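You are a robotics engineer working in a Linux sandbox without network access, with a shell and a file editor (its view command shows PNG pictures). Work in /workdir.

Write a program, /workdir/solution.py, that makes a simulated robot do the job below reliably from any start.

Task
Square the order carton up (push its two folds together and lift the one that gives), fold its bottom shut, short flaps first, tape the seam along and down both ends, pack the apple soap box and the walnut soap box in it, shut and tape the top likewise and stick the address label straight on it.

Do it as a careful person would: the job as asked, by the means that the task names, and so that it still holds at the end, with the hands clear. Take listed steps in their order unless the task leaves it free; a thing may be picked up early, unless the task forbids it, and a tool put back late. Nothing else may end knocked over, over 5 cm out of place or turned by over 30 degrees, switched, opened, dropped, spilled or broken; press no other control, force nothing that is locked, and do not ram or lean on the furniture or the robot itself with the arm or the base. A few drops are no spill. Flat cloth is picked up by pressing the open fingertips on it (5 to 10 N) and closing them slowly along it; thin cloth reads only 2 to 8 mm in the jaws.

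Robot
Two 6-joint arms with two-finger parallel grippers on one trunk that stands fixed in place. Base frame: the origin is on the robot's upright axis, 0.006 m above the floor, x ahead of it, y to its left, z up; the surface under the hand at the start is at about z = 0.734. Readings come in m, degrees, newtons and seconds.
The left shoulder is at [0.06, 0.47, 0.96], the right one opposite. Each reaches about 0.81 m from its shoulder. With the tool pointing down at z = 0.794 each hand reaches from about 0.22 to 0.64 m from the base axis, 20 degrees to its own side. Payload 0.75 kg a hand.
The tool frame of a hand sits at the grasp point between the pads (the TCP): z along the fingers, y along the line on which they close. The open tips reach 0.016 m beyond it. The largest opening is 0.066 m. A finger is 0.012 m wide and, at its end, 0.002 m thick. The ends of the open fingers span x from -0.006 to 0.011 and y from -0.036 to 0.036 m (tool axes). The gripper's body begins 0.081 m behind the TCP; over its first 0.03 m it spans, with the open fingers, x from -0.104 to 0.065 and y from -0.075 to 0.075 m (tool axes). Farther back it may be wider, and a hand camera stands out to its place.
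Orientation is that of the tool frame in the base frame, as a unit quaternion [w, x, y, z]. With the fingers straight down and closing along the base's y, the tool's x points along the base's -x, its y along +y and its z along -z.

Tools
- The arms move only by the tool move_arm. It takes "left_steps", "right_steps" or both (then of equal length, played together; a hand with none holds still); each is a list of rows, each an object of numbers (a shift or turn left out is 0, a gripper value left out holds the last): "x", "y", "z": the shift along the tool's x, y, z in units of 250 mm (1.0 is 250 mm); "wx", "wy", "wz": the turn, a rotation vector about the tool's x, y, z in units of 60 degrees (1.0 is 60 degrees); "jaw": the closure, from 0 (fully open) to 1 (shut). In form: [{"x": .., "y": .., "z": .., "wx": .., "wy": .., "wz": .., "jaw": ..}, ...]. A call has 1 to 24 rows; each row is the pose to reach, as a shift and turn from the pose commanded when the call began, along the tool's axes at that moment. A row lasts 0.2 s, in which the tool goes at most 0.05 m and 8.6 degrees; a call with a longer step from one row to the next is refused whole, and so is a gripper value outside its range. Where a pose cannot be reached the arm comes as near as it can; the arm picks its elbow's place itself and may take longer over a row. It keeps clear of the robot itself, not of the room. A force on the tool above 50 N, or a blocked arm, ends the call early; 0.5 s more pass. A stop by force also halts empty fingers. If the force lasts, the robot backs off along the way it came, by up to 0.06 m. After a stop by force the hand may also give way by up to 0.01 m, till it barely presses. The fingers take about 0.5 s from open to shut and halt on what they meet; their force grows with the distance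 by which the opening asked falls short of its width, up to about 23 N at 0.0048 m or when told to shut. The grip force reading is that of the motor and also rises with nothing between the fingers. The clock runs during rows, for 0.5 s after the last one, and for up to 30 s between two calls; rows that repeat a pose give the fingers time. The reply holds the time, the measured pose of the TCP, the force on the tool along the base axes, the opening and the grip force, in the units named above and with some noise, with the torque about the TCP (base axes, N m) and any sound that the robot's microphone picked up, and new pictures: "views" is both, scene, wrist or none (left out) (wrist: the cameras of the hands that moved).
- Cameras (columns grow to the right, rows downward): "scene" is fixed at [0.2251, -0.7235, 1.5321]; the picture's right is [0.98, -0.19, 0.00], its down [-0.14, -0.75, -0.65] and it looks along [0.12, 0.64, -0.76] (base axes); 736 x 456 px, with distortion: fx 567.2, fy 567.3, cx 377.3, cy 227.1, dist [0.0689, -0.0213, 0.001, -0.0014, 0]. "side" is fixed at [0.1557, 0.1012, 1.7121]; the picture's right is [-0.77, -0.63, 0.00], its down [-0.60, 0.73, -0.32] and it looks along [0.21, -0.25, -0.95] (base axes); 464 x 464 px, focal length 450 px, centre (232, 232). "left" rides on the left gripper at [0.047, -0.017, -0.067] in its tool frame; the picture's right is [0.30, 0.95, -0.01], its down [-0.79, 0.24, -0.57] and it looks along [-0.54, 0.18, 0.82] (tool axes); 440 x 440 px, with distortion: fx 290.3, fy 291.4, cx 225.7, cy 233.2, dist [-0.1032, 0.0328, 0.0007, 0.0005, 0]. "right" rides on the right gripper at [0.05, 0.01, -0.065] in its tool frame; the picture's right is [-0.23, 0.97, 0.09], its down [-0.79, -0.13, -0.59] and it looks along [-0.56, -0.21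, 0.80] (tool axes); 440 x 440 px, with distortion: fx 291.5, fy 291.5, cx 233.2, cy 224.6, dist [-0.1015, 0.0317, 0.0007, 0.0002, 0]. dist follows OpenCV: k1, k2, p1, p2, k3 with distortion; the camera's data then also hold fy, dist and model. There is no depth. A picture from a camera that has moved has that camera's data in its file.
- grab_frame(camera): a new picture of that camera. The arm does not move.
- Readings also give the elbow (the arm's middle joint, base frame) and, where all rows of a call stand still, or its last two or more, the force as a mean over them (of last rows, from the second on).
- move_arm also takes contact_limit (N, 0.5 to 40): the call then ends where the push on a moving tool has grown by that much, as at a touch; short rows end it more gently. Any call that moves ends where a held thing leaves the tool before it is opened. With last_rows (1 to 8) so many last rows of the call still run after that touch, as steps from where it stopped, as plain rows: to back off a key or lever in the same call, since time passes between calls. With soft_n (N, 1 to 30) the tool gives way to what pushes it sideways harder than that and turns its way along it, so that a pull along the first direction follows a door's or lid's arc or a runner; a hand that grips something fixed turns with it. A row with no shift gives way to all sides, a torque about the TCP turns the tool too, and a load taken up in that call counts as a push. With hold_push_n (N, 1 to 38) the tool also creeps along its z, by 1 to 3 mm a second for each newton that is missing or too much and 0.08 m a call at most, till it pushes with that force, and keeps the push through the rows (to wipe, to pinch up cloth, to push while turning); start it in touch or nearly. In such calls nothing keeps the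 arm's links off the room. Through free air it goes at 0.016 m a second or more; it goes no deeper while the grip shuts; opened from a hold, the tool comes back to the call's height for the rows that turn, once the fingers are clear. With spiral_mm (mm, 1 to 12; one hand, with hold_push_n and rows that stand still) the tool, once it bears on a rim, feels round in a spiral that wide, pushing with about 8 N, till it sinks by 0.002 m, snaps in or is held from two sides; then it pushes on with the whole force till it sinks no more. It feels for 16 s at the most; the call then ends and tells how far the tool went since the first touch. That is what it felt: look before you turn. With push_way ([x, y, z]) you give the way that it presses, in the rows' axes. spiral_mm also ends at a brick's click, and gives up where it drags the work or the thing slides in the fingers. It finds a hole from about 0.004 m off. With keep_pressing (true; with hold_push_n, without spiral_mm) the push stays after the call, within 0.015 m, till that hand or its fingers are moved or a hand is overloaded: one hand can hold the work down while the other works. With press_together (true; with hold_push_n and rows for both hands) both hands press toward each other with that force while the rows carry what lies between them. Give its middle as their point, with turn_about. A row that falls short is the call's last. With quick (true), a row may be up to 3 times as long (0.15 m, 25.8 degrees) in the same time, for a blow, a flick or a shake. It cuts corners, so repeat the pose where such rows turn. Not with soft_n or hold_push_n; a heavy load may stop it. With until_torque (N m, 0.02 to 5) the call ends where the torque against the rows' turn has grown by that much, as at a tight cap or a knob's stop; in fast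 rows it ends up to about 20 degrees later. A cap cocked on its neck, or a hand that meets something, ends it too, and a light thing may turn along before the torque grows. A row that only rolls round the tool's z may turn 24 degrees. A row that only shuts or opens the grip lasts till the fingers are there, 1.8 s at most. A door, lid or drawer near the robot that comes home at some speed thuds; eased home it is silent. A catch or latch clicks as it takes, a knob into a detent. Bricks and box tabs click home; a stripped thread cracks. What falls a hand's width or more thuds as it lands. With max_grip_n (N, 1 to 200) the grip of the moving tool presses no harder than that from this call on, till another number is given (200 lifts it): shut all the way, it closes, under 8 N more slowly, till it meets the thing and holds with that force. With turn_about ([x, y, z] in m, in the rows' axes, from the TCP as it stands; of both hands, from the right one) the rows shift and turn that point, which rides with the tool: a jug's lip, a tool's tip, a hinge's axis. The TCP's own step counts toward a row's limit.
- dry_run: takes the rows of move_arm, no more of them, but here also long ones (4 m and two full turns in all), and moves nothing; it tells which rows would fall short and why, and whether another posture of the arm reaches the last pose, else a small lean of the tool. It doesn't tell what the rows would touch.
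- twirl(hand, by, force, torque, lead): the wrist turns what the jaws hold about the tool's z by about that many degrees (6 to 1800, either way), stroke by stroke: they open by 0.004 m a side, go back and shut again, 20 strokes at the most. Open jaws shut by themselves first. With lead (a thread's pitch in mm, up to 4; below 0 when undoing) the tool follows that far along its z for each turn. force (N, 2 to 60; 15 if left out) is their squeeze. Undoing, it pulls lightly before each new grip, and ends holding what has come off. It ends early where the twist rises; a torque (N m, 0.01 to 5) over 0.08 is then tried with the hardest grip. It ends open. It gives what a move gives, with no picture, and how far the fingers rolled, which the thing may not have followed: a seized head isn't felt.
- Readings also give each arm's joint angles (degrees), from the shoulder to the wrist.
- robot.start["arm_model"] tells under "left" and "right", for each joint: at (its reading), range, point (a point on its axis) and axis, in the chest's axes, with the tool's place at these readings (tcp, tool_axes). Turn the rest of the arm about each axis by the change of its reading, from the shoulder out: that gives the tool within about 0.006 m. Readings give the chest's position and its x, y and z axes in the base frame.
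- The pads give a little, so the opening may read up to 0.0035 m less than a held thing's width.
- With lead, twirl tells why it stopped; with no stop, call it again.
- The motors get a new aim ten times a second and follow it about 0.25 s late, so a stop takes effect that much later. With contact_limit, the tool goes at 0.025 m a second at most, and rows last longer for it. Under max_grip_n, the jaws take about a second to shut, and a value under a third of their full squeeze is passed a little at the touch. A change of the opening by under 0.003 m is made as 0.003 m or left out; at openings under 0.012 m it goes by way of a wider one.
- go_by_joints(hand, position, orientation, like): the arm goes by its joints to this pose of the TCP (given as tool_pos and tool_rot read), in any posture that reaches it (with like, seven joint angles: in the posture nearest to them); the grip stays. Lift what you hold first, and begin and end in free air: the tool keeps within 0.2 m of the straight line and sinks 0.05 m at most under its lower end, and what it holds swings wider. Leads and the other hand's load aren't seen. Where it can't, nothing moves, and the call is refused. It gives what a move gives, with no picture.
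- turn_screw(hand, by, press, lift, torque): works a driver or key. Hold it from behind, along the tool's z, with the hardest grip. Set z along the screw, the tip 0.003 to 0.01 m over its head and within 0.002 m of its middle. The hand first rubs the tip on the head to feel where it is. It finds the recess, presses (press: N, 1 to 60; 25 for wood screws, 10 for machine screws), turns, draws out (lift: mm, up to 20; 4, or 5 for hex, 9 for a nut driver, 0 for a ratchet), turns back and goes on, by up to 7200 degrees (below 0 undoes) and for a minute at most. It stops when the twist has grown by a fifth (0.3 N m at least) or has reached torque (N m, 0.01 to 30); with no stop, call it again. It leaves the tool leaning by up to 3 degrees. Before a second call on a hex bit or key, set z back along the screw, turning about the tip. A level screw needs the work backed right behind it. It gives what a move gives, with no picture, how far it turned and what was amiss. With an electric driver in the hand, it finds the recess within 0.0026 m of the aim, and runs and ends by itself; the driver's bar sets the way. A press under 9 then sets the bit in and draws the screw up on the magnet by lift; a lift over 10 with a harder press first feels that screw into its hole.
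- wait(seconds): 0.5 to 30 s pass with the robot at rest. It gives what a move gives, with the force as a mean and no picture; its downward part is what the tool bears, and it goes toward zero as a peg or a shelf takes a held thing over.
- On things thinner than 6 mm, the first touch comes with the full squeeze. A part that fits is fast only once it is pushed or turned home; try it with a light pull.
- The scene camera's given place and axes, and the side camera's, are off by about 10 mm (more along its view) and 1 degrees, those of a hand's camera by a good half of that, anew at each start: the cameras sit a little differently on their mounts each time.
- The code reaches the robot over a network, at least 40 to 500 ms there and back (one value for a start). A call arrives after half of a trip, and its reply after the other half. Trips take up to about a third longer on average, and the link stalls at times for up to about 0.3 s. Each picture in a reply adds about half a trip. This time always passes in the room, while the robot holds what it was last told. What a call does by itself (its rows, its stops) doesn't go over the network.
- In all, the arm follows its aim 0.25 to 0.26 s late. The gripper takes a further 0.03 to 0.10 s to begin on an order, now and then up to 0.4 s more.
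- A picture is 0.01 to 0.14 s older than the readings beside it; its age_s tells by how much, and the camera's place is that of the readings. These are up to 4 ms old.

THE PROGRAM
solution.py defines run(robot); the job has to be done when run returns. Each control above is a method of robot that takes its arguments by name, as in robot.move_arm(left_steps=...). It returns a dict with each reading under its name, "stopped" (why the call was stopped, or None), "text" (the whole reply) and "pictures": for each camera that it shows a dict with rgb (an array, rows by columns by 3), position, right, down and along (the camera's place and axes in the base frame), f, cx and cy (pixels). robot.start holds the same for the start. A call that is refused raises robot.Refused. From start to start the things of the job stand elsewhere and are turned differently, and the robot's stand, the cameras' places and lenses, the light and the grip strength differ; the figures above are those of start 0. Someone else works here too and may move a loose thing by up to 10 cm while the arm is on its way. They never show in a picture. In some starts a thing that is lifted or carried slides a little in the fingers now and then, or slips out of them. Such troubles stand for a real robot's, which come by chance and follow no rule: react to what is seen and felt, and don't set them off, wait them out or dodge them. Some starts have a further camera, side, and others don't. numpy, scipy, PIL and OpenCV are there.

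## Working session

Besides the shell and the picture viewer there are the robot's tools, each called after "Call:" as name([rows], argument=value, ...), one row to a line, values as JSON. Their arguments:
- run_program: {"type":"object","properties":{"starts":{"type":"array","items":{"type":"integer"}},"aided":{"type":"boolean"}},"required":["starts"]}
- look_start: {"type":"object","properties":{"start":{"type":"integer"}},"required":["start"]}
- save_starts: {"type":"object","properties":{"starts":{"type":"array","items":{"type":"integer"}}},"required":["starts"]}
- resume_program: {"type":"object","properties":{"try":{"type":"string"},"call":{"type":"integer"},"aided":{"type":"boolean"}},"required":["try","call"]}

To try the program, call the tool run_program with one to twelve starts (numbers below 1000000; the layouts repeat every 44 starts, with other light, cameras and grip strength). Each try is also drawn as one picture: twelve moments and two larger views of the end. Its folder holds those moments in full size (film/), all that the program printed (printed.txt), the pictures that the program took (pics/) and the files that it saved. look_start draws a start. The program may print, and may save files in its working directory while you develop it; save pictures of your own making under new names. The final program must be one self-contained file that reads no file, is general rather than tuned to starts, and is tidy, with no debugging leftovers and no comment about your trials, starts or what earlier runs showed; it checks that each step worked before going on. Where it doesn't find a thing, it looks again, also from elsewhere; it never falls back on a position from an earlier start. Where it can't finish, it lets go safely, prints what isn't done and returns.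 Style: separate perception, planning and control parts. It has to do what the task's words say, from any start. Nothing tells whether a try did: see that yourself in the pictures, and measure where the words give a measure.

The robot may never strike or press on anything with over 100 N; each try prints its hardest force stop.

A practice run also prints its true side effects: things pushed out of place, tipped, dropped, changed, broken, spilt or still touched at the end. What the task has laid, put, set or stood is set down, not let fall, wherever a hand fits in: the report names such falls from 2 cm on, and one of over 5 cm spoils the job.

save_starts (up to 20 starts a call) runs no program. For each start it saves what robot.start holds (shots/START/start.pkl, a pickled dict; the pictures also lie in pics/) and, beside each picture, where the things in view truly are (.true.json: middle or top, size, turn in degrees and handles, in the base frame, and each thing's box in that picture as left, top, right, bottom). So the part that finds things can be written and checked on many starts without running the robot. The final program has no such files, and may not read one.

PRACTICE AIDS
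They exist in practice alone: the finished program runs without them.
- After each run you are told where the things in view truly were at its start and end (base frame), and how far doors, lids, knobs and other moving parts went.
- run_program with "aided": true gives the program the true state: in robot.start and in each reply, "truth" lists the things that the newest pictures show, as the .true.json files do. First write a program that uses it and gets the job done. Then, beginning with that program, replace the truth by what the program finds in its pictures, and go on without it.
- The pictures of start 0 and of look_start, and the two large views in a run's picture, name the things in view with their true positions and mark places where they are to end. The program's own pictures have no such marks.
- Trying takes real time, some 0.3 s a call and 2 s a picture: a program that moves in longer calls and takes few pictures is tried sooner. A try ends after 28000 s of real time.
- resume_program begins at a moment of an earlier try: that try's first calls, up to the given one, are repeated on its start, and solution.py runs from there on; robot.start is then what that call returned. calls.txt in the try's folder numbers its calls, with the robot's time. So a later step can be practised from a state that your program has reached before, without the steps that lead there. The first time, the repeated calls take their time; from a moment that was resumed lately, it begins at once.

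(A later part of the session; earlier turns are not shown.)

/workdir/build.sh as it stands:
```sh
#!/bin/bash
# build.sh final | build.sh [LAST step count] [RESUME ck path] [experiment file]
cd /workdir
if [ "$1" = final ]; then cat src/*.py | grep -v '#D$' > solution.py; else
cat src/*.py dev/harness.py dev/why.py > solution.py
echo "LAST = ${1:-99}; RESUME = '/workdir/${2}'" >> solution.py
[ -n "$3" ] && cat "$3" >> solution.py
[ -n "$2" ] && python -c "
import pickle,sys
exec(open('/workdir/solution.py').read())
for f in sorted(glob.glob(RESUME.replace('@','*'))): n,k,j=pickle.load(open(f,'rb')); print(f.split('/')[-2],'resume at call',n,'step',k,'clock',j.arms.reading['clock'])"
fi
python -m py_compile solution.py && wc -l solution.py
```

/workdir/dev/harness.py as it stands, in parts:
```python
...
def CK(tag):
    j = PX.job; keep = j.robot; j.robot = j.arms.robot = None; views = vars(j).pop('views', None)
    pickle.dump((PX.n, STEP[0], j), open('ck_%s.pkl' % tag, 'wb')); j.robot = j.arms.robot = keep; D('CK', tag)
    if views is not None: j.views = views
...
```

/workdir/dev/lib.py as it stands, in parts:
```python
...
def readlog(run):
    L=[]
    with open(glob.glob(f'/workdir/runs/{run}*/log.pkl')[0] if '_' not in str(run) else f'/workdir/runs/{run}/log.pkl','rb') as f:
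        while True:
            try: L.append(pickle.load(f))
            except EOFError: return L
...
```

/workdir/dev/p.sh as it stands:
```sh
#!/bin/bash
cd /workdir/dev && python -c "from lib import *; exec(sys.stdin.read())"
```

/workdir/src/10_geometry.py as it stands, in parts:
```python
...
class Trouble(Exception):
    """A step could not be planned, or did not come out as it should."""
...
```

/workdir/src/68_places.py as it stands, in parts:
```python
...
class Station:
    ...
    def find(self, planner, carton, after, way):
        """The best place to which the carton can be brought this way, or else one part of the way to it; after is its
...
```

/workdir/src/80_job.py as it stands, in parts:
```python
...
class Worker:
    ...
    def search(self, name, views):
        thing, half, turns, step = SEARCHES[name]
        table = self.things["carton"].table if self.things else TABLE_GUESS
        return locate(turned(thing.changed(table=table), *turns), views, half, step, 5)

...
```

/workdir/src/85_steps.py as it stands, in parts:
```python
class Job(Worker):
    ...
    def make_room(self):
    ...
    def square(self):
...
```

```bash
cd /workdir && dev/p.sh <<'EOF'
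for e in readlog('108_start126'):
    if 'call' in e and e['n'] in (118,123):
        r=e['read']; print(e['n'], r['stopped'], r['text'][700:].replace('\n',' | ')); print(list(r)); print()
for e in readlog('107_start126'):
    if 'call' in e and e['read'].get('stopped'):
        r=e['read']; print(e['n'], r['stopped'], r['left_wrist_force'], r['right_wrist_force'], r['text'][-500:].replace('\n',' | ')); print()
EOF
grep -n "" runs/107_start126/dbg.txt | sed -n 20,80p | cut -c1-220
```

```text
118 None s allow a turn about the tool's z of: [190.0, -150.0] | chest position: [-0.0003, -0.0002, 0.9597] | chest axes: [[1.0, 0.0, 0.0004], [0.0, 1.0, 0.0], [-0.0004, 0.0, 1.0]]
['stopped', 'text', 'clock', 'left_tool_pos', 'left_tool_rot', 'left_wrist_force', 'left_ft_torque', 'left_finger_gap', 'left_gripper_force', 'left_joint angles', 'left_elbow', 'right_tool_pos', 'right_tool_rot', 'right_wrist_force', 'right_ft_torque', 'right_finger_gap', 'right_gripper_force', 'right_joint angles', 'right_elbow', "left joints allow a turn about the tool's z of", "right joints allow a turn about the tool's z of", 'chest position', 'chest axes']

123 None low a turn about the tool's z of: [190.0, -150.0] | chest position: [-0.0001, -0.0002, 0.9597] | chest axes: [[1.0, 0.0, 0.0001], [0.0, 1.0, 0.0], [-0.0001, 0.0, 1.0]]
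['stopped', 'text', 'clock', 'left_tool_pos', 'left_tool_rot', 'left_wrist_force', 'left_ft_torque', 'left_finger_gap', 'left_gripper_force', 'left_joint angles', 'left_elbow', 'right_tool_pos', 'right_tool_rot', 'right_wrist_force', 'right_ft_torque', 'right_finger_gap', 'right_gripper_force', 'right_joint angles', 'right_elbow', "left joints allow a turn about the tool's z of", "right joints allow a turn about the tool's z of", 'chest position', 'chest axes']

131 stopped in row 20 (right hand): the arm was blocked; the commanded pose is now the measured one [-3.3, 5.4, 6.9] [-1.0, -0.5, 1.9] p: 0.066 | right_gripper_force: 0.0 | right_joint angles: [9.0, 35.4, 0.0, 92.7, 27.6, 56.9, -22.0] | right_elbow: [0.28, -0.435, 1.1701] | left joints allow a turn about the tool's z of: [190.0, -170.0] | right joints allow a turn about the tool's z of: [190.0, -150.0] | chest position: [-0.0002, -0.0001, 0.9597] | chest axes: [[1.0, 0.0001, 0.0002], [-0.0001, 1.0, -0.0001], [-0.0002, 0.0001, 1.0]] | stops so far: 1 | stopped in row 20 (right hand): the arm was blocked; the commanded pose is now the measured one

212 stopped in row 21 (right hand): the arm was blocked; the commanded pose is now the measured one [-5.2, 6.1, 6.9] [-1.6, -1.3, 1.7] er_gap: 0.066 | right_gripper_force: 0.1 | right_joint angles: [10.8, 34.7, 0.0, 93.6, 27.8, 56.1, -20.5] | right_elbow: [0.276, -0.4291, 1.173] | left joints allow a turn about the tool's z of: [170.0, -170.0] | right joints allow a turn about the tool's z of: [190.0, -150.0] | chest position: [-0.0002, -0.0001, 0.9597] | chest axes: [[1.0, 0.0, 0.0002], [0.0, 1.0, -0.0001], [-0.0002, 0.0001, 1.0]] | stops so far: 2 | stopped in row 21 (right hand): the arm was blocked; the commanded pose is now the measured one

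246 stopped in row 19 (right hand): the arm was blocked; the commanded pose is now the measured one [-1.7, 3.9, 2.1] [-1.4, -1.3, 1.0]  0.066 | right_gripper_force: 0.0 | right_joint angles: [11.4, 35.6, 0.0, 93.7, 28.0, 54.9, -20.2] | right_elbow: [0.2792, -0.426, 1.169] | left joints allow a turn about the tool's z of: [120.0, -230.0] | right joints allow a turn about the tool's z of: [190.0, -150.0] | chest position: [-0.0001, -0.0001, 0.9597] | chest axes: [[1.0, 0.0001, 0.0001], [-0.0001, 1.0, -0.0001], [-0.0001, 0.0001, 1.0]] | stops so far: 3 | stopped in row 19 (right hand): the arm was blocked; the commanded pose is now the measured one

279 stopped in row 24 (left hand): the force on the tool passed its limit at 50 N (the readings are from after the stop); the commanded pose is now the measured one [-0.9, 2.5, 4.8] [-1.3, -0.8, 2.2] , 27.7, 57.7, -18.3] | right_elbow: [0.2688, -0.4261, 1.1789] | left joints allow a turn about the tool's z of: [120.0, -230.0] | right joints allow a turn about the tool's z of: [190.0, -150.0] | chest position: [-0.0001, -0.0002, 0.9597] | chest axes: [[1.0, 0.0, 0.0001], [0.0, 1.0, 0.0], [-0.0001, 0.0, 1.0]] | stops so far: 4, the hardest at 50 N | stopped in row 24 (left hand): the force on the tool passed its limit at 50 N (the readings are from after the stop); the commanded pose is now the measured one

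313 stopped in row 19 (right hand): the arm was blocked; the commanded pose is now the measured one [-1.4, 4.1, 3.3] [-1.5, -2.2, 2.6] ripper_force: 0.1 | right_joint angles: [12.5, 36.4, 0.0, 91.9, 27.9, 55.8, -19.6] | right_elbow: [0.2811, -0.421, 1.166] | left joints allow a turn about the tool's z of: [120.0, -230.0] | right joints allow a turn about the tool's z of: [190.0, -150.0] | chest position: [-0.0001, -0.0001, 0.9597] | chest axes: [[1.0, 0.0, 0.0001], [0.0, 1.0, -0.0001], [-0.0001, 0.0001, 1.0]] | stops so far: 5, the hardest at 50 N | stopped in row 19 (right hand): the arm was blocked; the commanded pose is now the measured one

345 stopped in row 18 (right hand): the arm was blocked; the commanded pose is now the measured one [-0.9, 1.9, 0.3] [-1.9, -2.2, 2.4] 66 | right_gripper_force: 0.1 | right_joint angles: [12.8, 37.4, 0.0, 90.9, 27.6, 55.8, -18.8] | right_elbow: [0.2839, -0.419, 1.162] | left joints allow a turn about the tool's z of: [250.0, -100.0] | right joints allow a turn about the tool's z of: [190.0, -150.0] | chest position: [-0.0, -0.0002, 0.9597] | chest axes: [[1.0, 0.0, 0.0001], [0.0, 1.0, 0.0], [-0.0001, 0.0, 1.0]] | stops so far: 6, the hardest at 50 N | stopped in row 18 (right hand): the arm was blocked; the commanded pose is now the measured one

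20:91 174s   see walnut {'x': 0.36, 'y': 0.312, 'yaw': -30.0, 'table': 0.749} agr [(0.69, 82), (0.69, 10), (0.56, 52)] res 0.63 err [-7. -2.  1.] 0.0
21:91 174s astray []
22:93 178s CK 2
23:93 178s ===== 2 square the carton up
24:93 178s square the carton up {'raised': 0.0, 'along': 0, 'lean': 37, 'swing': 0, 'roll': 1} 1.892
25:99 187s   see carton {'x': 0.417, 'y': -0.114, 'yaw': -71.6, 'table': 0.749} agr [(0.91, 119), (0.88, 181), (0.67, 19), (0.51, 49)] res 0.99 err [-7. -1.  2.] 0.4
26:109 205s -- wider -0.02
27:109 205s    l [0.379 0.004 0.763] err [ 2. -3.  1.] 1deg F [0.7, 0.9, 1.6] gap 0.0
28:109 205s    r [ 0.472 -0.28   0.878] err [-6. 17.  3.] 2deg F [-1.1, -0.5, -5.0] gap 0.066
29:111 205s   >>   ('order ca', [0.422, -0.109, 0.749], -72.0, 0)
30:116 208s   see carton {'x': 0.417, 'y': -0.11, 'yaw': -71.5, 'table': 0.749, 'corner': 1.9, 'flap0': 0.5, 'flap1': 2.6, 'flap2': 0.5, 'flap3': 0.6} agr [(0.93, 115), (0.86, 192), (0.61, 19), (0.78, 77)] res 1.00 err [
31:116 208s square the carton up {'raised': np.float64(-0.002), 'along': 0, 'lean': 37, 'swing': 0, 'roll': 1} 1.3
32:122 213s   see carton {'x': 0.416, 'y': -0.11, 'yaw': -71.6, 'table': 0.749, 'corner': 1.9, 'flap0': 0.5, 'flap1': 2.6, 'flap2': 0.5, 'flap3': 0.6} agr [(0.92, 119), (0.86, 185), (0.73, 16), (0.61, 48)] res 0.99 err [
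33:131 222s ! stopped in row 20 (right hand): the arm was blocked; the commanded pose is now the measured one 
34:131 226s TROUBLE Trouble('stopped in row 20 (right hand): the arm was blocked; the commanded pose is now the measured one') ['square', 'play', 'follow', 'send']
35:133 226s   >>  lw=5 ('order ca', [0.421, -0.099, 0.752], -72.0, 2)
36:142 242s   see carton {'x': 0.415, 'y': -0.102, 'yaw': -71.5, 'table': 0.749, 'corner': 1.9, 'flap0': 0.5, 'flap1': 2.6, 'flap2': 0.5, 'flap3': 0.6} agr [(0.87, 305), (0.88, 208)] res 1.00 err [-7. -1.  2.] 0.5
37:144 242s   see walnut {'x': 0.36, 'y': 0.313, 'yaw': -29.4, 'table': 0.749} agr [(0.76, 96), (0.72, 68)] res 0.63 err [-7. -1.  1.] 0.6
38:146 242s   see gun {'x': 0.582, 'y': -0.517, 'yaw': 42.5, 'table': 0.749} agr [(0.82, 102), (0.77, 163)] res 1.00 err [-8. -1.  1.] 0.5
39:148 242s   see feeder {'x': 0.601, 'y': 0.18, 'yaw': -103.8, 'table': 0.749} agr [(0.74, 163), (0.62, 168)] res 0.93 err [-9. -4.  2.] 0.2
40:150 242s   see apple {'x': 0.481, 'y': 0.314, 'yaw': 90.6, 'table': 0.749} agr [(0.72, 96), (0.71, 90)] res 0.72 err [-8. -2.  1.] -0.4
41:150 242s astray []
42:150 242s CK 2r1
43:150 242s square the carton up {'raised': 0.0, 'along': 0, 'lean': 37, 'swing': 0, 'roll': -1} 2.96
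44:157 256s   see carton {'x': 0.414, 'y': -0.103, 'yaw': -71.5, 'table': 0.749, 'corner': 1.9, 'flap0': 0.0, 'flap1': 2.5, 'flap2': 2.5, 'flap3': 0.0} agr [(0.86, 122), (0.84, 197), (0.6, 33), (0.9, 43)] res 0.99 err [-
45:167 274s -- wider -0.015
46:167 274s    l [0.375 0.016 0.761] err [ 1. -1. -0.] 0deg F [-5.5, 8.0, 9.5] gap 0.0
47:167 274s    r [ 0.47  -0.273  0.877] err [-6. 14.  2.] 2deg F [-0.6, 0.5, -3.2] gap 0.066
48:169 274s   >>   ('order ca', [0.422, -0.1, 0.749], -72.0, 0)
49:174 277s   see carton {'x': 0.416, 'y': -0.101, 'yaw': -71.7, 'table': 0.749, 'corner': 1.8, 'flap0': 0.4, 'flap1': 3.2, 'flap2': 0.2, 'flap3': 0.4} agr [(0.95, 118), (0.88, 203), (0.63, 37), (0.83, 78)] res 0.99 err 
50:174 277s square the carton up {'raised': np.float64(-0.002), 'along': 0, 'lean': 37, 'swing': 0, 'roll': -1} 2.304
51:180 281s   see carton {'x': 0.416, 'y': -0.101, 'yaw': -71.9, 'table': 0.749, 'corner': 1.8, 'flap0': 0.4, 'flap1': 3.2, 'flap2': 0.2, 'flap3': 0.4} agr [(0.91, 119), (0.84, 190), (0.55, 32), (0.73, 50)] res 0.99 err 
52:190 299s -- wider -0.015
53:190 299s    l [0.376 0.019 0.762] err [-1. -1. -0.] 0deg F [-4.5, 8.3, 9.3] gap 0.0
54:190 299s    r [ 0.472 -0.268  0.877] err [-4. 17.  4.] 2deg F [-0.9, -0.3, -3.9] gap 0.066
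55:192 299s   >>   ('order ca', [0.419, -0.094, 0.749], -72.0, 0)
56:197 302s   see carton {'x': 0.414, 'y': -0.096, 'yaw': -72.1, 'table': 0.749, 'corner': 2.0, 'flap0': 0.6, 'flap1': 3.5, 'flap2': 0.2, 'flap3': 0.5} agr [(0.94, 120), (0.87, 202), (0.46, 35), (0.83, 77)] res 0.99 err 
57:197 302s square the carton up {'raised': np.float64(-0.004), 'along': 0, 'lean': 37, 'swing': 0, 'roll': -1} 2.299
58:203 307s   see carton {'x': 0.412, 'y': -0.097, 'yaw': -72.0, 'table': 0.749, 'corner': 2.0, 'flap0': 0.6, 'flap1': 3.5, 'flap2': 0.2, 'flap3': 0.5} agr [(0.85, 119), (0.83, 187), (0.49, 32), (0.9, 37)] res 0.99 err [
59:212 315s ! stopped in row 21 (right hand): the arm was blocked; the commanded pose is now the measured one 
60:212 320s TROUBLE Trouble('stopped in row 21 (right hand): the arm was blocked; the commanded pose is now the measured one') ['square', 'play', 'follow', 'send']
61:214 320s   >>  lw=5 ('order ca', [0.418, -0.085, 0.753], -72.0, 2)
62:220 333s ! short [np.float64(0.026668750816498527)]
63:225 339s   see carton {'x': 0.411, 'y': -0.088, 'yaw': -71.9, 'table': 0.749, 'corner': 2.0, 'flap0': 0.6, 'flap1': 3.5, 'flap2': 0.2, 'flap3': 0.5} agr [(0.85, 307), (0.88, 211)] res 1.00 err [-7. -1.  2.] 0.1
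64:227 339s   see walnut {'x': 0.36, 'y': 0.313, 'yaw': -29.4, 'table': 0.749} agr [(0.76, 96), (0.71, 68)] res 0.62 err [-7. -1.  1.] 0.6
65:229 339s   see gun {'x': 0.582, 'y': -0.517, 'yaw': 42.5, 'table': 0.749} agr [(0.79, 102), (0.76, 163)] res 1.00 err [-8. -1.  1.] 0.5
66:231 339s   see feeder {'x': 0.601, 'y': 0.18, 'yaw': -103.8, 'table': 0.749} agr [(0.73, 163), (0.61, 168)] res 0.94 err [-9. -4.  2.] 0.2
67:233 339s   see apple {'x': 0.481, 'y': 0.314, 'yaw': 90.9, 'table': 0.749} agr [(0.7, 96), (0.71, 90)] res 0.72 err [-8. -2.  1.] -0.1
68:233 339s astray []
69:233 339s CK 2r2
70:233 339s square the carton up {'raised': 0.0, 'along': 0, 'lean': 45, 'swing': 0, 'roll': 1} 4.005
71:239 350s   see carton {'x': 0.41, 'y': -0.089, 'yaw': -71.9, 'table': 0.749, 'corner': 2.0, 'flap0': 2.5, 'flap1': 5.0, 'flap2': 2.5, 'flap3': 0.0} agr [(0.79, 124), (0.81, 208), (0.71, 19), (0.82, 49)] res 0.99 err [
72:246 358s ! stopped in row 19 (right hand): the arm was blocked; the commanded pose is now the measured one 
73:246 362s TROUBLE Trouble('stopped in row 19 (right hand): the arm was blocked; the commanded pose is now the measured one') ['square', 'play', 'follow', 'send']
74:248 362s   >>  lw=5 ('order ca', [0.418, -0.081, 0.749], -72.0, 0)
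75:257 378s   see carton {'x': 0.411, 'y': -0.085, 'yaw': -71.8, 'table': 0.749, 'corner': 2.0, 'flap0': 2.5, 'flap1': 5.0, 'flap2': 2.5, 'flap3': 0.0} agr [(0.83, 318), (0.87, 226)] res 1.00 err [-8. -1.  2.] 0.2
76:259 378s   see walnut {'x': 0.36, 'y': 0.313, 'yaw': -29.4, 'table': 0.749} agr [(0.74, 96), (0.72, 68)] res 0.63 err [-7. -1.  1.] 0.6
77:261 378s   see gun {'x': 0.581, 'y': -0.517, 'yaw': 42.4, 'table': 0.749} agr [(0.79, 102), (0.75, 163)] res 1.00 err [-9. -1.  1.] 0.4
78:263 378s   see feeder {'x': 0.601, 'y': 0.179, 'yaw': -103.9, 'table': 0.749} agr [(0.72, 163), (0.59, 168)] res 0.95 err [-9. -5.  2.] 0.1
79:265 378s   see apple {'x': 0.481, 'y': 0.314, 'yaw': 90.7, 'table': 0.749} agr [(0.71, 96), (0.7, 90)] res 0.72 err [-8. -2.  1.] -0.3
80:265 378s astray []
```

```bash
cd /workdir && python - <<'EOF'
import glob,re
for f in sorted(glob.glob('runs/*/dbg.txt')):
    n=int(f.split('/')[1][:3])
    if n<80: continue
    L=open(f).read().split('\n'); last=None; out=[]; ch=''
    for i,l in enumerate(L):
        if 'square the carton up {' in l: ch=re.sub(r"np.float64|[{}':()]",'',l.split('up ')[1]); ch=' '.join(ch.replace(',','').split()[1:-1:2]); insq=True
        m=re.search(r"see carton \{'x': ([-\d.]+), 'y': ([-\d.]+), 'yaw': ([-\d.]+)",l)
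        if m: last=m.groups()
        if '-- wider' in l: out.append((last,ch,l.split()[-1]))
        if 'TROUBLE' in l and "'square'" in l: out.append((last,ch,l[l.find('Trouble(')+9:][:70]))
    for o in out: print(f.split('/')[1],*o[0],'|',o[1],'|',o[2])
EOF
```

```text
080_start12 0.414 -0.275 -76.5 | 0.0 0 45 0 1 | -0.013
080_start12 0.413 -0.267 -76.5 | -0.002 0 45 0 1 | -0.004
080_start19 0.394 -0.142 -84.9 | 0.0 0 30 0 1 | -0.001
080_start24 0.342 -0.159 -89.6 | 0.0 0 37 0 1 | -0.002
080_start3 0.404 -0.104 -85.4 | 0.0 0 30 0 -1 | 0.006
080_start6 0.383 -0.129 -97.5 | 0.0 0 30 0 -1 | -0.017
080_start6 0.378 -0.137 -96.3 | -0.002 0 30 0 -1 | 0.003
080_start9 0.352 -0.145 -85.0 | 0.0 0 30 0 1 | 0.0
082_start1 0.386 -0.268 -81.8 | 0.0 0 45 0 1 | -0.002
082_start10 0.37 -0.152 -85.0 | 0.0 0 30 0 -1 | 0.001
082_start11 0.363 -0.004 -84.2 | 0.0 0 30 0 -1 | -0.001
082_start2 0.387 -0.107 -83.1 | 0.0 0 30 0 1 | -0.002
082_start4 0.412 -0.122 -84.5 | 0.0 0 30 0 -1 | 0.002
082_start7 0.353 -0.176 -84.3 | 0.0 0 30 0 1 | 0.0
086_start1 0.384 -0.269 -81.3 | 0.0 0 45 0 1 | 0.001
086_start44 0.409 -0.167 -92.8 |  | no way to square the carton up') ['square', 'reach', 'choose', 'choose
086_start44 0.405 -0.161 -92.2 |  | no way to square the carton up') ['square', 'reach', 'choose', 'choose
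086_start62 0.363 -0.18 -88.1 | 0.0 0 30 0 1 | 0.001
086_start73 0.421 -0.12 -87.4 | 0.0 -0.03 30 0 1 | -0.0
086_start74 0.418 -0.121 -86.8 | 0.0 0 30 0 1 | -0.0
086_start80 0.467 -0.093 -104.8 | 0.0 0 37 20 1 | 0.004
089_start44 0.411 -0.241 -85.2 | 0.0 -0.03 37 20 -1 | -0.001
089_start48 0.422 -0.123 -87.4 | 0.0 0 30 0 1 | 0.001
089_start63 0.399 -0.14 -78.9 | 0.0 0 30 0 -1 | 0.003
089_start80 0.467 -0.093 -104.8 | 0.0 0 37 20 1 | -0.007
089_start80 0.461 -0.126 -103.7 | -0.002 -0.03 37 0 1 | 0.002
090_start44 0.359 -0.242 -87.7 | 0.0 0 37 0 1 | -0.0
090_start49 0.384 -0.102 -78.8 | 0.0 0 30 0 -1 | 0.001
090_start53 0.362 -0.161 -87.7 | 0.0 0 30 0 1 | 0.002
090_start54 0.381 -0.16 -77.8 | 0.0 0 30 0 1 | -0.013
090_start54 0.378 -0.163 -76.7 | -0.002 0 30 0 1 | 0.0
090_start56 0.421 -0.27 -76.6 | 0.0 0 45 0 1 | -0.014
090_start56 0.419 -0.265 -76.4 | -0.002 0 45 0 1 | -0.003
090_start62 0.364 -0.178 -88.2 | 0.0 0 30 0 1 | -0.0
090_start74 0.42 -0.121 -87.3 | 0.0 0 30 0 1 | -0.016
090_start74 0.417 -0.122 -85.8 | -0.002 0 37 0 1 | 0.001
094_start44 0.36 -0.24 -87.2 | 0.0 0 45 0 1 | -0.0
094_start46 0.382 -0.106 -82.5 | 0.0 0 30 0 1 | 0.001
094_start50 0.361 -0.161 -87.1 | 0.0 0 30 0 1 | -0.001
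094_start51 0.36 -0.18 -86.7 | 0.0 0 30 0 1 | 0.0
094_start53 0.361 -0.159 -86.8 | 0.0 0 30 0 1 | 0.0
094_start53 0.361 -0.159 -86.8 | 0.0 0 30 0 1 | stopped in row 6 (left hand): the force on the tool passed its limit a
094_start53 0.359 -0.171 -86.1 | 0.0 0 30 0 1 | -0.004
094_start76 0.385 -0.098 -78.4 | 0.0 0 37 0 1 | -0.002
099_start101 0.423 -0.025 -92.5 | 0.0 0 37 0 1 | 0.003
099_start102 0.36 -0.16 -87.4 | 0.0 0 37 0 1 | 0.003
099_start103 0.42 -0.173 -98.7 | 0.0 0 45 0 1 | -0.007
099_start103 0.418 -0.177 -98.0 | -0.002 0 45 0 1 | 0.003
099_start104 0.344 -0.198 -92.4 | 0.0 0 37 0 1 | -0.0
099_start89 0.384 -0.269 -81.1 | 0.0 0 45 0 1 | -0.001
099_start92 0.404 -0.124 -87.8 | 0.0 0 30 0 1 | -0.001
099_start99 0.365 -0.002 -84.3 | 0.0 -0.03 30 0 1 | 0.001
100_start104 0.347 -0.198 -92.0 | 0.0 0 37 0 1 | 0.001
100_start105 0.422 -0.176 -92.5 | 0.0 0 30 0 1 | 0.001
100_start107 0.4 -0.14 -78.0 | 0.0 0 30 0 -1 | 0.001
100_start109 0.353 -0.166 -94.4 | 0.0 0 37 0 1 | 0.008
100_start110 0.406 -0.084 -81.9 | 0.0 0 37 0 1 | -0.001
100_start89 0.383 -0.269 -81.1 | 0.0 0 45 0 1 | -0.011
100_start89 0.35 -0.348 -69.1 | 0.0 0 45 0 1 | no place to square the carton up') ['square', 'make_room', 'squaring_p
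100_start89 0.351 -0.349 -69.2 | 0.0 0 45 0 1 | no place to square the carton up') ['square', 'make_room', 'squaring_p
100_start89 0.351 -0.349 -69.1 | 0.0 0 45 0 1 | no place to square the carton up') ['square', 'make_room', 'squaring_p
100_start89 0.349 -0.349 -69.1 | 0.0 0 45 0 1 | no place to square the carton up') ['square', 'make_room', 'squaring_p
100_start89 0.349 -0.35 -69.2 | 0.0 0 45 0 1 | no place to square the carton up') ['square', 'make_room', 'squaring_p
100_start99 0.364 -0.003 -84.3 | 0.0 -0.03 30 0 1 | -0.007
100_start99 0.374 -0.041 -82.0 | -0.002 0 30 0 1 | 0.001
103_start89 0.372 -0.163 -76.7 | 0.0 0 37 0 1 | 0.003
104_start108 0.358 -0.16 -87.4 | 0.0 0 30 0 1 | 0.001
104_start111 0.407 -0.206 -91.0 | 0.0 0 37 0 1 | 0.001
104_start112 0.343 -0.159 -90.0 | 0.0 0 37 0 1 | 0.002
104_start113 0.392 -0.105 -78.9 | 0.0 0 30 0 1 | -0.001
104_start114 0.401 -0.1 -77.9 | 0.0 0 37 0 1 | -0.013
104_start114 0.398 -0.094 -78.0 | -0.002 0 37 0 1 | -0.013
104_start114 0.397 -0.087 -78.6 | -0.004 0 37 0 1 | 0.021
104_start114 0.391 -0.058 -78.5 | -0.002 0 37 0 1 | 0.0
104_start115 0.406 -0.138 -89.9 | 0.0 0 37 0 1 | 0.002
104_start117 0.423 -0.121 -87.0 | 0.0 0 30 0 -1 | 0.001
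104_start117 0.423 -0.121 -87.0 | 0.0 0 30 0 -1 | stopped in row 8 (left hand): the force on the tool passed its limit a
104_start117 0.422 -0.11 -86.0 | -0.005 -0.03 30 0 1 | -0.007
104_start118 0.422 -0.124 -87.7 | 0.0 0 30 0 1 | -0.0
107_start116 0.386 -0.149 -86.5 | 0.0 0 37 0 1 | 0.002
107_start119 0.438 -0.242 -75.3 | 0.0 0 45 0 1 | 0.007
107_start121 0.375 -0.112 -80.4 | 0.0 0 37 0 1 | 0.002
107_start122 0.385 -0.149 -104.4 | 0.0 -0.03 37 0 1 | 0.002
107_start123 0.362 -0.082 -87.4 | 0.0 0 30 0 -1 | 0.002
107_start124 0.443 -0.104 -88.1 | 0.0 0 37 0 1 | 0.0
107_start125 0.395 -0.071 -80.5 | 0.0 0 37 0 1 | 0.001
107_start126 0.417 -0.114 -71.6 | 0.0 0 37 0 1 | -0.02
107_start126 0.416 -0.11 -71.6 | -0.002 0 37 0 1 | stopped in row 20 (right hand): the arm was blocked; the commanded pos
107_start126 0.414 -0.103 -71.5 | 0.0 0 37 0 -1 | -0.015
107_start126 0.416 -0.101 -71.9 | -0.002 0 37 0 -1 | -0.015
107_start126 0.412 -0.097 -72.0 | -0.004 0 37 0 -1 | stopped in row 21 (right hand): the arm was blocked; the commanded pos
107_start126 0.41 -0.089 -71.9 | 0.0 0 45 0 1 | stopped in row 19 (right hand): the arm was blocked; the commanded pos
107_start126 0.411 -0.086 -71.8 | 0.0 0 45 0 -1 | stopped in row 24 (left hand): the force on the tool passed its limit 
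107_start126 0.412 -0.082 -71.5 | 0.0 0 45 0 1 | stopped in row 19 (right hand): the arm was blocked; the commanded pos
107_start127 0.441 -0.169 -73.1 | 0.0 0 37 0 1 | -0.018
107_start127 0.44 -0.164 -73.9 | -0.002 0 30 0 1 | -0.017
107_start127 0.439 -0.159 -73.3 | -0.004 0 30 0 1 | stopped in row 19 (right hand): the arm was blocked; the commanded pos
107_start127 0.438 -0.153 -73.8 | 0.0 0 30 0 -1 | stopped in row 22 (right hand): the arm was blocked; the commanded pos
107_start127 0.436 -0.146 -74.1 | 0.0 0 30 0 -1 | -0.013
107_start127 0.434 -0.138 -74.3 | -0.002 0 30 0 -1 | 0.001
```

```bash
cd /workdir && cat > /tmp/exp.py <<'EOF'
def experiment(job):
  global squaring_places
  old = squaring_places
  squaring_places = lambda p, c: [g for g in old(p, c) if g.yaw < -83 and g.x < 0.39]
  job.make_room(); CK('moved'); job.square()
EOF
./build.sh 0 runs/107_start@/ck_2.pkl /tmp/exp.py; sed -n 1,264p src/60_planning.py
```

```text
107_start116 resume at call 92 step 2 clock 178.9
107_start119 resume at call 117 step 2 clock 246.5
107_start121 resume at call 89 step 2 clock 216.2
107_start122 resume at call 112 step 2 clock 191.3
107_start123 resume at call 132 step 2 clock 262.9
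107_start124 resume at call 146 step 2 clock 270.4
107_start125 resume at call 113 step 2 clock 252.4
107_start126 resume at call 93 step 2 clock 178.4
107_start127 resume at call 116 step 2 clock 239.9
2870 solution.py


# ======================================================================================
# Planning: motions, the choice among them, and ways through free air
# ======================================================================================

JOINT_COST = np.array([1.0, 1.0, 1.0, 0.6, 0.7, 0.6])
ROOM_WALLS = Boxes.spanning((0.82, 1, -1.2, 1, 0.5, 2), (-0.5, 1, 0.6, 0.8, 0.5, 2))


def headroom(q):
    """How many degrees the joints are from their limits and the arm from full stretch."""
    room = np.minimum((q - LIMITS[:, 0]).min(-1), (LIMITS[:, 1] - q).min(-1))
    return np.nan_to_num(np.minimum(np.degrees(room), np.degrees(q[..., 2]) - 24), nan=-99)


class Motion:
    """What one hand or both are to do, as a series of keys in one or more phases.

    A key holds, for each hand, its pose T, its opening and the force with which it pushes; the pace at which the key
    is approached (step and turn for a row, least number of rows); and work, the thing that is handled, as boxes.
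    """

    def __init__(self, hands, T, gap, work=Boxes(), force=0.0, cost=0.0):
        self.hands = (hands,) if isinstance(hands, str) else tuple(hands)
        self.keys, self.phase, self.cost, self.breadth = [], 0, cost, 0.0
        self.q, self.make, self.choice, self.grip, self.load, self.around = None, None, None, None, {}, Boxes()
        self.to(T, gap, force, work)

    def to(self, T=None, gap=None, force=None, work=None, step=0.02, turn=6, rows=1, carry=False):
        """Go on to a further key; what is left out stays as it was. With carry, the work moves with the first hand."""
        count, last = len(self.hands), self.keys[-1] if self.keys else None
        T = last.T if T is None else np.reshape(T, (count, 4, 4))
        gap = last.gap if gap is None else np.broadcast_to(gap, count)
        force = last.force if force is None else np.broadcast_to(force, (count, 3))
        work = last.work if work is None else work
        way = steps(last.T, T, 0.04, 20) if last else [T]
        for part, poses in zip(np.arange(1, len(way) + 1) / len(way), way):
            self.keys.append(SimpleNamespace(
                T=poses, gap=gap, force=force if part == 1 else last.force + part * (force - last.force), phase=self.phase,
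                work=work.at(poses[0] @ inverse(last.T[0])) if carry else work, step=step, turn=turn, rows=rows))
        return self

    def by(self, shift, **how):
        return self.to(shifted(self.keys[-1].T, shift), **how)

    def then(self):
        """Begin the next phase."""
        self.phase += 1
        return self

    def end_of(self, phase):
        """A motion that goes straight to where this phase ends."""
        other = copy.copy(self)
        other.keys = [key for key in self.keys if key.phase == phase][-1:]
        return other

    def series(self, name):
        return np.array([getattr(key, name) for key in self.keys])

    def gaps(self):
        """The openings, which are no narrower than what is held."""
        return np.maximum(self.series("gap"), self.breadth)

    def work(self):
        return Boxes(np.array([key.work.T for key in self.keys]), self.keys[0].work.half)


def alternatives(make, *things, **choices):
    """The motions that make gives for these things, for every combination of the choices."""
    for values in product(*choices.values()):
        choice = dict(zip(choices, values))
        motion = make(*things, **choice)
        if motion:
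            motion.make, motion.choice = make, choice
            yield motion


def only(choice):
    """A choice that has been made, in the form of choices."""
    return {name: [value] for name, value in choice.items()}


def path_over(nodes, free):
    """A free path from the first posture to the second by way of the others, whose links are checked only when needed."""
    def line(i, j):
        return np.linspace(nodes[i], nodes[j], int(np.degrees(np.linalg.norm(nodes[j] - nodes[i])) / 3) + 2)

    @lru_cache(None)
    def linked(i, j):
        return free(line(i, j)).all()

    cost = (((nodes[:, None] - nodes) * JOINT_COST) ** 2).sum(2) + 0.01
    for _ in range(150):
        onward, way = shortest_path(cost, "D", indices=1, return_predecessors=True)[1], [0]
        if onward[0] < 0:
            break
        while way[-1] != 1 and linked(way[-1], onward[way[-1]]):
            way.append(onward[way[-1]])
        if way[-1] == 1:
            path, i = [nodes[:1]], 0
            while i != 1:
                j = next(j for j in way[::-1] if linked(i, j))
                path, i = path + [line(i, j)[1:]], j
            return np.vstack(path)
        cost[way[-1], onward[way[-1]]] = cost[onward[way[-1]], way[-1]] = np.inf
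    return None


class Planner:
    """Chooses among motions, and finds ways to them, that keep the arms clear of the room, the things and each other."""

    def __init__(self, arms, things):
        self.arms, self.things = arms, things
        self.random = np.random.default_rng(0)
        self.table_edge = None

    def on_table(self, points):
        """How far all the points lie inside the table's edge."""
        return apply(inverse(self.table_edge), points)[..., 0].min()

    def furniture(self, without=()):
        return sum((thing.solids() for name, thing in self.things.items() if name not in without), STAND + ROOM_WALLS)

    def obstacles(self, moving, without=()):
        table = Boxes.spanning((0, 1, -1.2, 1, 0.5, self.things["carton"].table))
        return sum((self.arms.boxes(hand) for hand in HANDS if hand not in (*moving, *without)), self.furniture(without) + table)

    def postures(self, motion):
        """Choose how each wrist is bent. Gives the cost of that, which is infinite where the arm can't follow."""
        T, total = motion.series("T"), 0.0
        motion.q = []
        for k, hand in enumerate(motion.hands):
            both = [self.arms.models[hand].backward(T[:, k], flipped) for flipped in (False, True)]
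            costs = [np.inf, np.inf]
            for flipped, q in enumerate(both):
                room, jump = headroom(q).min(), abs(np.diff(q, axis=0)).max(initial=0)
                if room > 3 and jump < 0.9:
                    travel = np.linalg.norm((q[0] - self.arms.goal[hand]) * JOINT_COST)
                    failures = sum(np.linalg.norm((q - at) * JOINT_COST, axis=1).min() < 0.3 for arm, at in self.arms.stuck if arm == hand)
                    costs[flipped] = 0.05 * max(15 - room, 0) + max(jump - 0.5, 0) + 0.15 * travel + failures
            flipped = int(costs[1] < costs[0])
            motion.q.append(both[flipped])
            total += min(costs)
        return total

    def tightness(self, motion, obstacles, furniture, margin):
        """The cost of the narrow places on a motion, which is infinite where it would hit something."""
        gaps, count = motion.gaps(), len(motion.hands)
        work, load = motion.work(), {**self.arms.load, **motion.load}
        whole, bodies = ([self.arms.models[hand].boxes(motion.q[k], gaps[:, k], tips, load[hand] if tips or not len(work.half) else Boxes())
                          for k, hand in enumerate(motion.hands)] for tips in (True, False))
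        room = min(min(bodies[k].clearance(obstacles).min(), whole[k].clearance(furniture + motion.around).min()) for k in range(count))
        if count == 2 and room > margin:
            room = min(room, whole[0].clearance(whole[1]).min() - 0.005)
        if room < margin:
            return np.inf
        near = min(body.clearance(work, 0.02).min() for body in bodies)
        swept = work.clearance(furniture, 0.03)
        if near < 0 or swept.min() < min(0.008, swept[0] - 0.002):
            return np.inf
        return 40 * max(margin + 0.025 - room, 0) + 60 * max(0.012 - near, 0) + 40 * (0.03 - swept.min())

    def feasible(self, motions, without=(), margin=0.005, only_better=False):
        """The motions that can be done, with their costs completed; the things named don't count as obstacles."""
        obstacles = {hands: self.obstacles(hands, without) for hands in (HANDS[:1], HANDS[1:], HANDS)}
        furniture, best = self.furniture(without), np.inf
        for motion in sorted(motions, key=lambda motion: motion.cost):
            if motion.cost < best:
                motion.cost += self.postures(motion)
            if motion.cost < best:
                motion.cost += self.tightness(motion, obstacles[motion.hands], furniture, margin)
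            if motion.cost < best:
                best = motion.cost if only_better else best
                yield motion

    def options(self, name, thing, make, **choices):
        """The alternatives of a motion. Where each hand has its styles, only the best of either hand are paired."""
        if isinstance(choices.get("styles", [{}])[0], dict):
            yield from alternatives(make, thing, **choices)
            return
        styles = choices.pop("styles")
        for values in product(*choices.values()):
            choice, best = {key: [value] for key, value in zip(choices, values)}, []
            for hand in HANDS:
                alone = alternatives(make, thing, styles=[{hand: style} for style in styles] * all(best), **choice)
                best.append([motion.choice["styles"] for motion in sorted(self.feasible(alone, (name, *HANDS)), key=lambda m: m.cost)[:4]])
            yield from alternatives(make, thing, styles=[{**left, **right} for left, right in product(*best)], **choice)

    def best(self, motions, without=(), margin=0.005):
        return min(self.feasible(motions, without, margin, only_better=True), key=lambda motion: motion.cost, default=None)

    def best_on(self, name, thing, margin=0.005, **skill):
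        """The best motion on a thing, if there is one, given that a hand that isn't needed is out of the way."""
        return self.best(self.options(name, thing, **skill), (name, *HANDS), margin)

    def choose(self, purpose, motions, without=(), margin=0.005):
        motion = self.best(motions, without, margin)
        if not motion:
            raise Trouble("no way to " + purpose)
        return motion

    def swept(self, motion, work=True):
        """The space that arms and work take up, key by key."""
        arms = zip(motion.hands, motion.q, motion.gaps().T)
        return sum((self.arms.models[hand].boxes(q, gap, load=motion.load.get(hand, Boxes())) for hand, q, gap in arms),
                   motion.work() if work else Boxes())

    def given(self, **things):
        """A planner for which these things are there, or are so."""
        other = copy.copy(self)
        other.things = dict(self.things, **things)
        return other

    def without(self, *names):
        other = copy.copy(self)
        other.things = {name: thing for name, thing in self.things.items() if name not in names}
        return other

    def keeping_clear(self, zone):
        """A planner that also avoids a swept space."""
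        boxes = Boxes(zone.T.reshape(-1, 4, 4), np.tile(zone.half, (len(zone.T), 1)))
        return self.given(zone=Thing(0, 0, 0, 0).changed(local_solids=boxes))

    def route(self, hand, goal, gap):
        """A path in joint space: straight if that is free, else over a random road map, with less margin if need be."""
        model, obstacles = self.arms.models[hand], self.obstacles([hand])
        ends = np.array([self.arms.goal[hand], goal])

        def room(q):
            return model.boxes(q, gap, load=self.arms.load[hand]).clearance(obstacles)

        def free(q):
            away = np.linalg.norm((q[:, None] - ends) * JOINT_COST, axis=2)
            return room(q) >= np.minimum(margin, (room_at_ends - 0.003 + margin * away).min(1))

        room_at_ends = room(ends)
        for count, margin in ((0, 0.035), (200, 0.035), (500, 0.025), (800, 0.015)):
            along = np.clip(self.random.uniform(-0.5, 1.5, (count, 1)) + self.random.normal(0, 0.2, (count, 6)), 0, 1)
            aside = self.random.normal([0, -0.6, -0.1, 0, 0, 0], [0.5, 0.3, 0.35, 0.4, 0.5, 0.3], (count, 6)) * (0.8 + count / 700)
            lifts = pose(self.random.normal(UP, 0.5, (count // 6, 3)) * self.random.uniform(0.02, 0.3, (count // 6, 1)))
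            nodes = np.vstack([ends[0] + (goal - ends[0]) * along + self.random.uniform(0, 1, (count, 1)) * aside,
                               *(model.backward(lifts @ model.forward(q), q[4] < -model.offsets[4]) for q in ends)])
            nodes = np.vstack([ends, nodes[headroom(nodes) > 4]])
            path = path_over(nodes[free(nodes)], free)
            if path is not None:
                return path
        raise Trouble(f"no free way for the {hand} arm")

    def retreat(self, hand):
        """A short, straight motion that gains the hand as much room as it can."""
        T, model = self.arms.target(hand), self.arms.models[hand]
        ways = unit([-T[:3, 2], *product((-1, 0, 1), (-1, 0, 1), (0.2, 1, 3))])
        q = model.backward(shifted(T, np.multiply.outer((0.01, 0.03, 0.06), ways)), self.arms.flipped(hand))
        room = model.boxes(np.nan_to_num(q), self.arms.opening(hand), load=self.arms.load[hand]).clearance(self.obstacles([hand]))
        gains = np.where(headroom(q) > 0, room, -1).sum(0) + 0.005 * ways[:, 2]
        return self.arms.here(hand).by(0.06 * ways[gains.argmax()], step=0.008)

    def viewpoints(self, hand, mount, target, distances, slant=0.5, count=150, way=-UP):
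        """Poses from which the hand's camera looks at the target, past its fingers and roughly this way."""
        for _ in range(count):
            sight = unit(self.random.normal(0, slant, 3) * [1, 1, 0] + way)
            camera = pose(target - sight * self.random.uniform(*distances), axes(sight, heading(self.random.uniform(0, 360))))
            yield Motion(hand, camera @ pose(R=spin(0, -0.15)) @ inverse(mount), OPEN, cost=0.6 * np.linalg.norm(sight - way) / slant)
```

Call:
resume_program(try="107_start126", call=93, aided=true)

```text
start 126: the program ran to its end; ended at 278 s after 55 calls; force stops 0; side effects: none; picture: runs/109_start126/film.png
truly, at the start (base frame, m): order carton middle [0.424, -0.113, 0.749], turned -72.0 degrees; apple soap box middle [0.468, 0.195, 0.763], turned 90.0 degrees; order carton inside top [0.381, -0.127, 0.826], turned -72.0 degrees; walnut soap box middle [0.422, 0.086, 0.763], turned 150.0 degrees; address label middle [0.584, 0.19, 0.823], turned -104.0 degrees; order carton left bottom flap middle [0.332, -0.107, 0.756], turned to 0.0 degrees (shut 90.0, open 0.0); order carton front bottom flap middle [0.339, -0.141, 0.749], turned to 0.0 degrees (shut 90.0, open 0.0); order carton left wall middle [0.413, -0.08, 0.756], turned to 2.0 degrees (shut 90.0, open 0.0); order carton left top flap middle [0.493, -0.053, 0.756], turned to 0.0 degrees (shut 90.0, open 0.0); order carton back bottom flap middle [0.387, -0.284, 0.758], turned to 0.0 degrees (shut 90.0, open 0.0); order carton front top flap middle [0.508, -0.085, 0.749], turned to 0.0 degrees (shut 90.0, open 0.0); order carton back wall middle [0.471, -0.256, 0.758], turned to 178.0 degrees (shut 90.0, open 0.0); order carton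 right bottom flap middle [0.401, -0.316, 0.752], turned to -0.0 degrees (shut 90.0, open 0.0); order carton right wall middle [0.482, -0.289, 0.752], turned to 2.0 degrees (shut 90.0, open 0.0); order carton back top flap middle [0.555, -0.228, 0.758], turned to 0.0 degrees (shut 90.0, open 0.0)
truly, at the end (base frame, m): apple soap box middle [0.489, 0.316, 0.763], turned 91.0 degrees; walnut soap box middle [0.367, 0.314, 0.763], turned 150.0 degrees; address label middle [0.584, 0.19, 0.823], turned -104.0 degrees; order carton back wall middle [0.39, -0.126, 0.903], turned to 93.3 degrees (shut 90.0, open 0.0); order carton back bottom flap middle [0.301, -0.129, 0.903], turned to 0.0 degrees (shut 90.0, open 0.0); order carton back top flap middle [0.479, -0.122, 0.903], turned to 0.0 degrees (shut 90.0, open 0.0); order carton right wall middle [0.394, -0.233, 0.826], turned to 86.7 degrees (shut 90.0, open 0.0); order carton left wall middle [0.385, -0.01, 0.826], turned to 86.7 degrees (shut 90.0, open 0.0); order carton right bottom flap middle [0.309, -0.237, 0.826], turned to -0.0 degrees (shut 90.0, open 0.0); order carton right top flap middle [0.479, -0.23, 0.826], turned to 0.0 degrees (shut 90.0, open 0.0); order carton left top flap middle [0.47, -0.006, 0.826], turned to 0.0 degrees (shut 90.0, open 0.0); order carton left bottom flap middle [0.3, -0.013, 0.826], turned to 0.0 degrees (shut 90.0, open 0.0); order carton front bottom flap middle [0.301, -0.121, 0.749], turned to 0.0 degrees (shut 90.0, open 0.0); order carton front top flap middle [0.478, -0.114, 0.749], turned to 0.0 degrees (shut 90.0, open 0.0); label feeder middle [0.61, 0.184, 0.785], turned -104.0 degrees; red tape gun middle [0.59, -0.516, 0.777], turned 42.0 degrees
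truly, parts that move: order carton left bottom flap turns from 90 (shut) to 0 (open) degrees: 0 at the start, 0 to 0 on the way, 0 at the end; order carton front bottom flap turns from 90 (shut) to 0 (open) degrees: 0 at the start, 0 to 0 on the way, 0 at the end; order carton left wall turns from 90 (shut) to 0 (open) degrees: 2 at the start, 2 to 135 on the way, 86.7 at the end; order carton left top flap turns from 90 (shut) to 0 (open) degrees: 0 at the start, 0 to 0 on the way, 0 at the end; order carton back bottom flap turns from 90 (shut) to 0 (open) degrees: 0 at the start, 0 to 0 on the way, 0 at the end; order carton front top flap turns from 90 (shut) to 0 (open) degrees: 0 at the start, 0 to 0 on the way, 0 at the end; order carton back wall turns from 90 (shut) to 0 (open) degrees: 178 at the start, 45 to 178 on the way, 93.3 at the end; order carton right bottom flap turns from 90 (shut) to 0 (open) degrees: -0 at the start, -0 to -0 on the way, -0 at the end
clock 277 calls 148 cpu 16 MB 251
```

```bash
cd /workdir && ls -d runs/109* && grep -E "wider|>>|TROUBLE|square the| [lr] \[|plan|see carton" runs/109_start126/dbg.txt | cut -c1-150
```

```text
runs/109_start126
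93 178s plan [np.float64(0.7144252918042804), np.float64(1.8102253836750304), np.float64(1.8080246985595678)] [ 0.38  -0.063] -87.0
99 192s   see carton {'x': 0.415, 'y': -0.115, 'yaw': -71.4, 'table': 0.749} agr [(0.8, 106), (0.81, 154), (0.78, 27), (0.87, 26)] res 0.96 err [-9. -
108 207s    l [0.381 0.    0.786] err [ 5. -2.  0.] 1deg F [5.1, -0.4, -4.8] gap 0.066
108 207s    r [ 0.395 -0.316  0.789] err [ 3. -4. -2.] 1deg F [6.8, -6.9, -3.7] gap 0.066
110 209s    l [0.378 0.004 0.786] err [10.  3. -1.] 1deg F [0.7, 7.9, -3.5] gap 0.066
110 209s    r [ 0.391 -0.312  0.788] err [-0. -3. -2.] 1deg F [-2.7, -9.8, -1.8] gap 0.066
115 212s   see carton {'x': 0.382, 'y': -0.081, 'yaw': -87.6, 'table': 0.749} agr [(0.78, 170), (0.8, 163), (0.77, 44), (0.79, 35)] res 0.98 err [-8. 
115 212s plan [np.float64(1.3881525016352496), np.float64(1.3939441841442106)] [ 0.382 -0.064] -87.562
119 227s square the carton up {'raised': 0.0, 'along': 0, 'lean': 37, 'swing': 0, 'roll': 1} 1.81
125 235s   see carton {'x': 0.384, 'y': -0.08, 'yaw': -87.8, 'table': 0.749} agr [(0.8, 162), (0.84, 189), (0.81, 20), (0.64, 50)] res 0.99 err [-6. -
135 253s -- wider -0.001
135 253s    l [0.382 0.047 0.762] err [3. 1. 0.] 0deg F [-2.3, 7.2, 7.2] gap 0.0
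135 253s    r [ 0.393 -0.271  0.877] err [1. 2. 2.] 1deg F [-0.2, -4.7, -3.2] gap 0.066
137 253s   >>  lw=40 ('order ca', [0.394, -0.07, 0.749], -88.0, 0)
141 272s    l [0.378 0.117 0.923] err [ 1. -0.  2.] 1deg F [4.2, -4.7, -3.8] gap 0.0
141 272s    r [ 0.385 -0.078  0.878] err [ 1. -3.  0.] 1deg F [-5.0, -6.9, 10.2] gap 0.065
143 272s   >>  lw=135 ('order ca', [0.395, -0.107, 0.749], -88.0, 0)
148 277s   see carton {'x': 0.385, 'y': -0.12, 'yaw': -87.9, 'table': 0.749, 'corner': 87.1, 'flap0': 0.1, 'flap1': 0.9, 'flap2': 0.7, 'flap3': 0.9} a
148 277s   >>  lw=87 ('order ca', [0.389, -0.117, 0.749], -88.0, 0)
```

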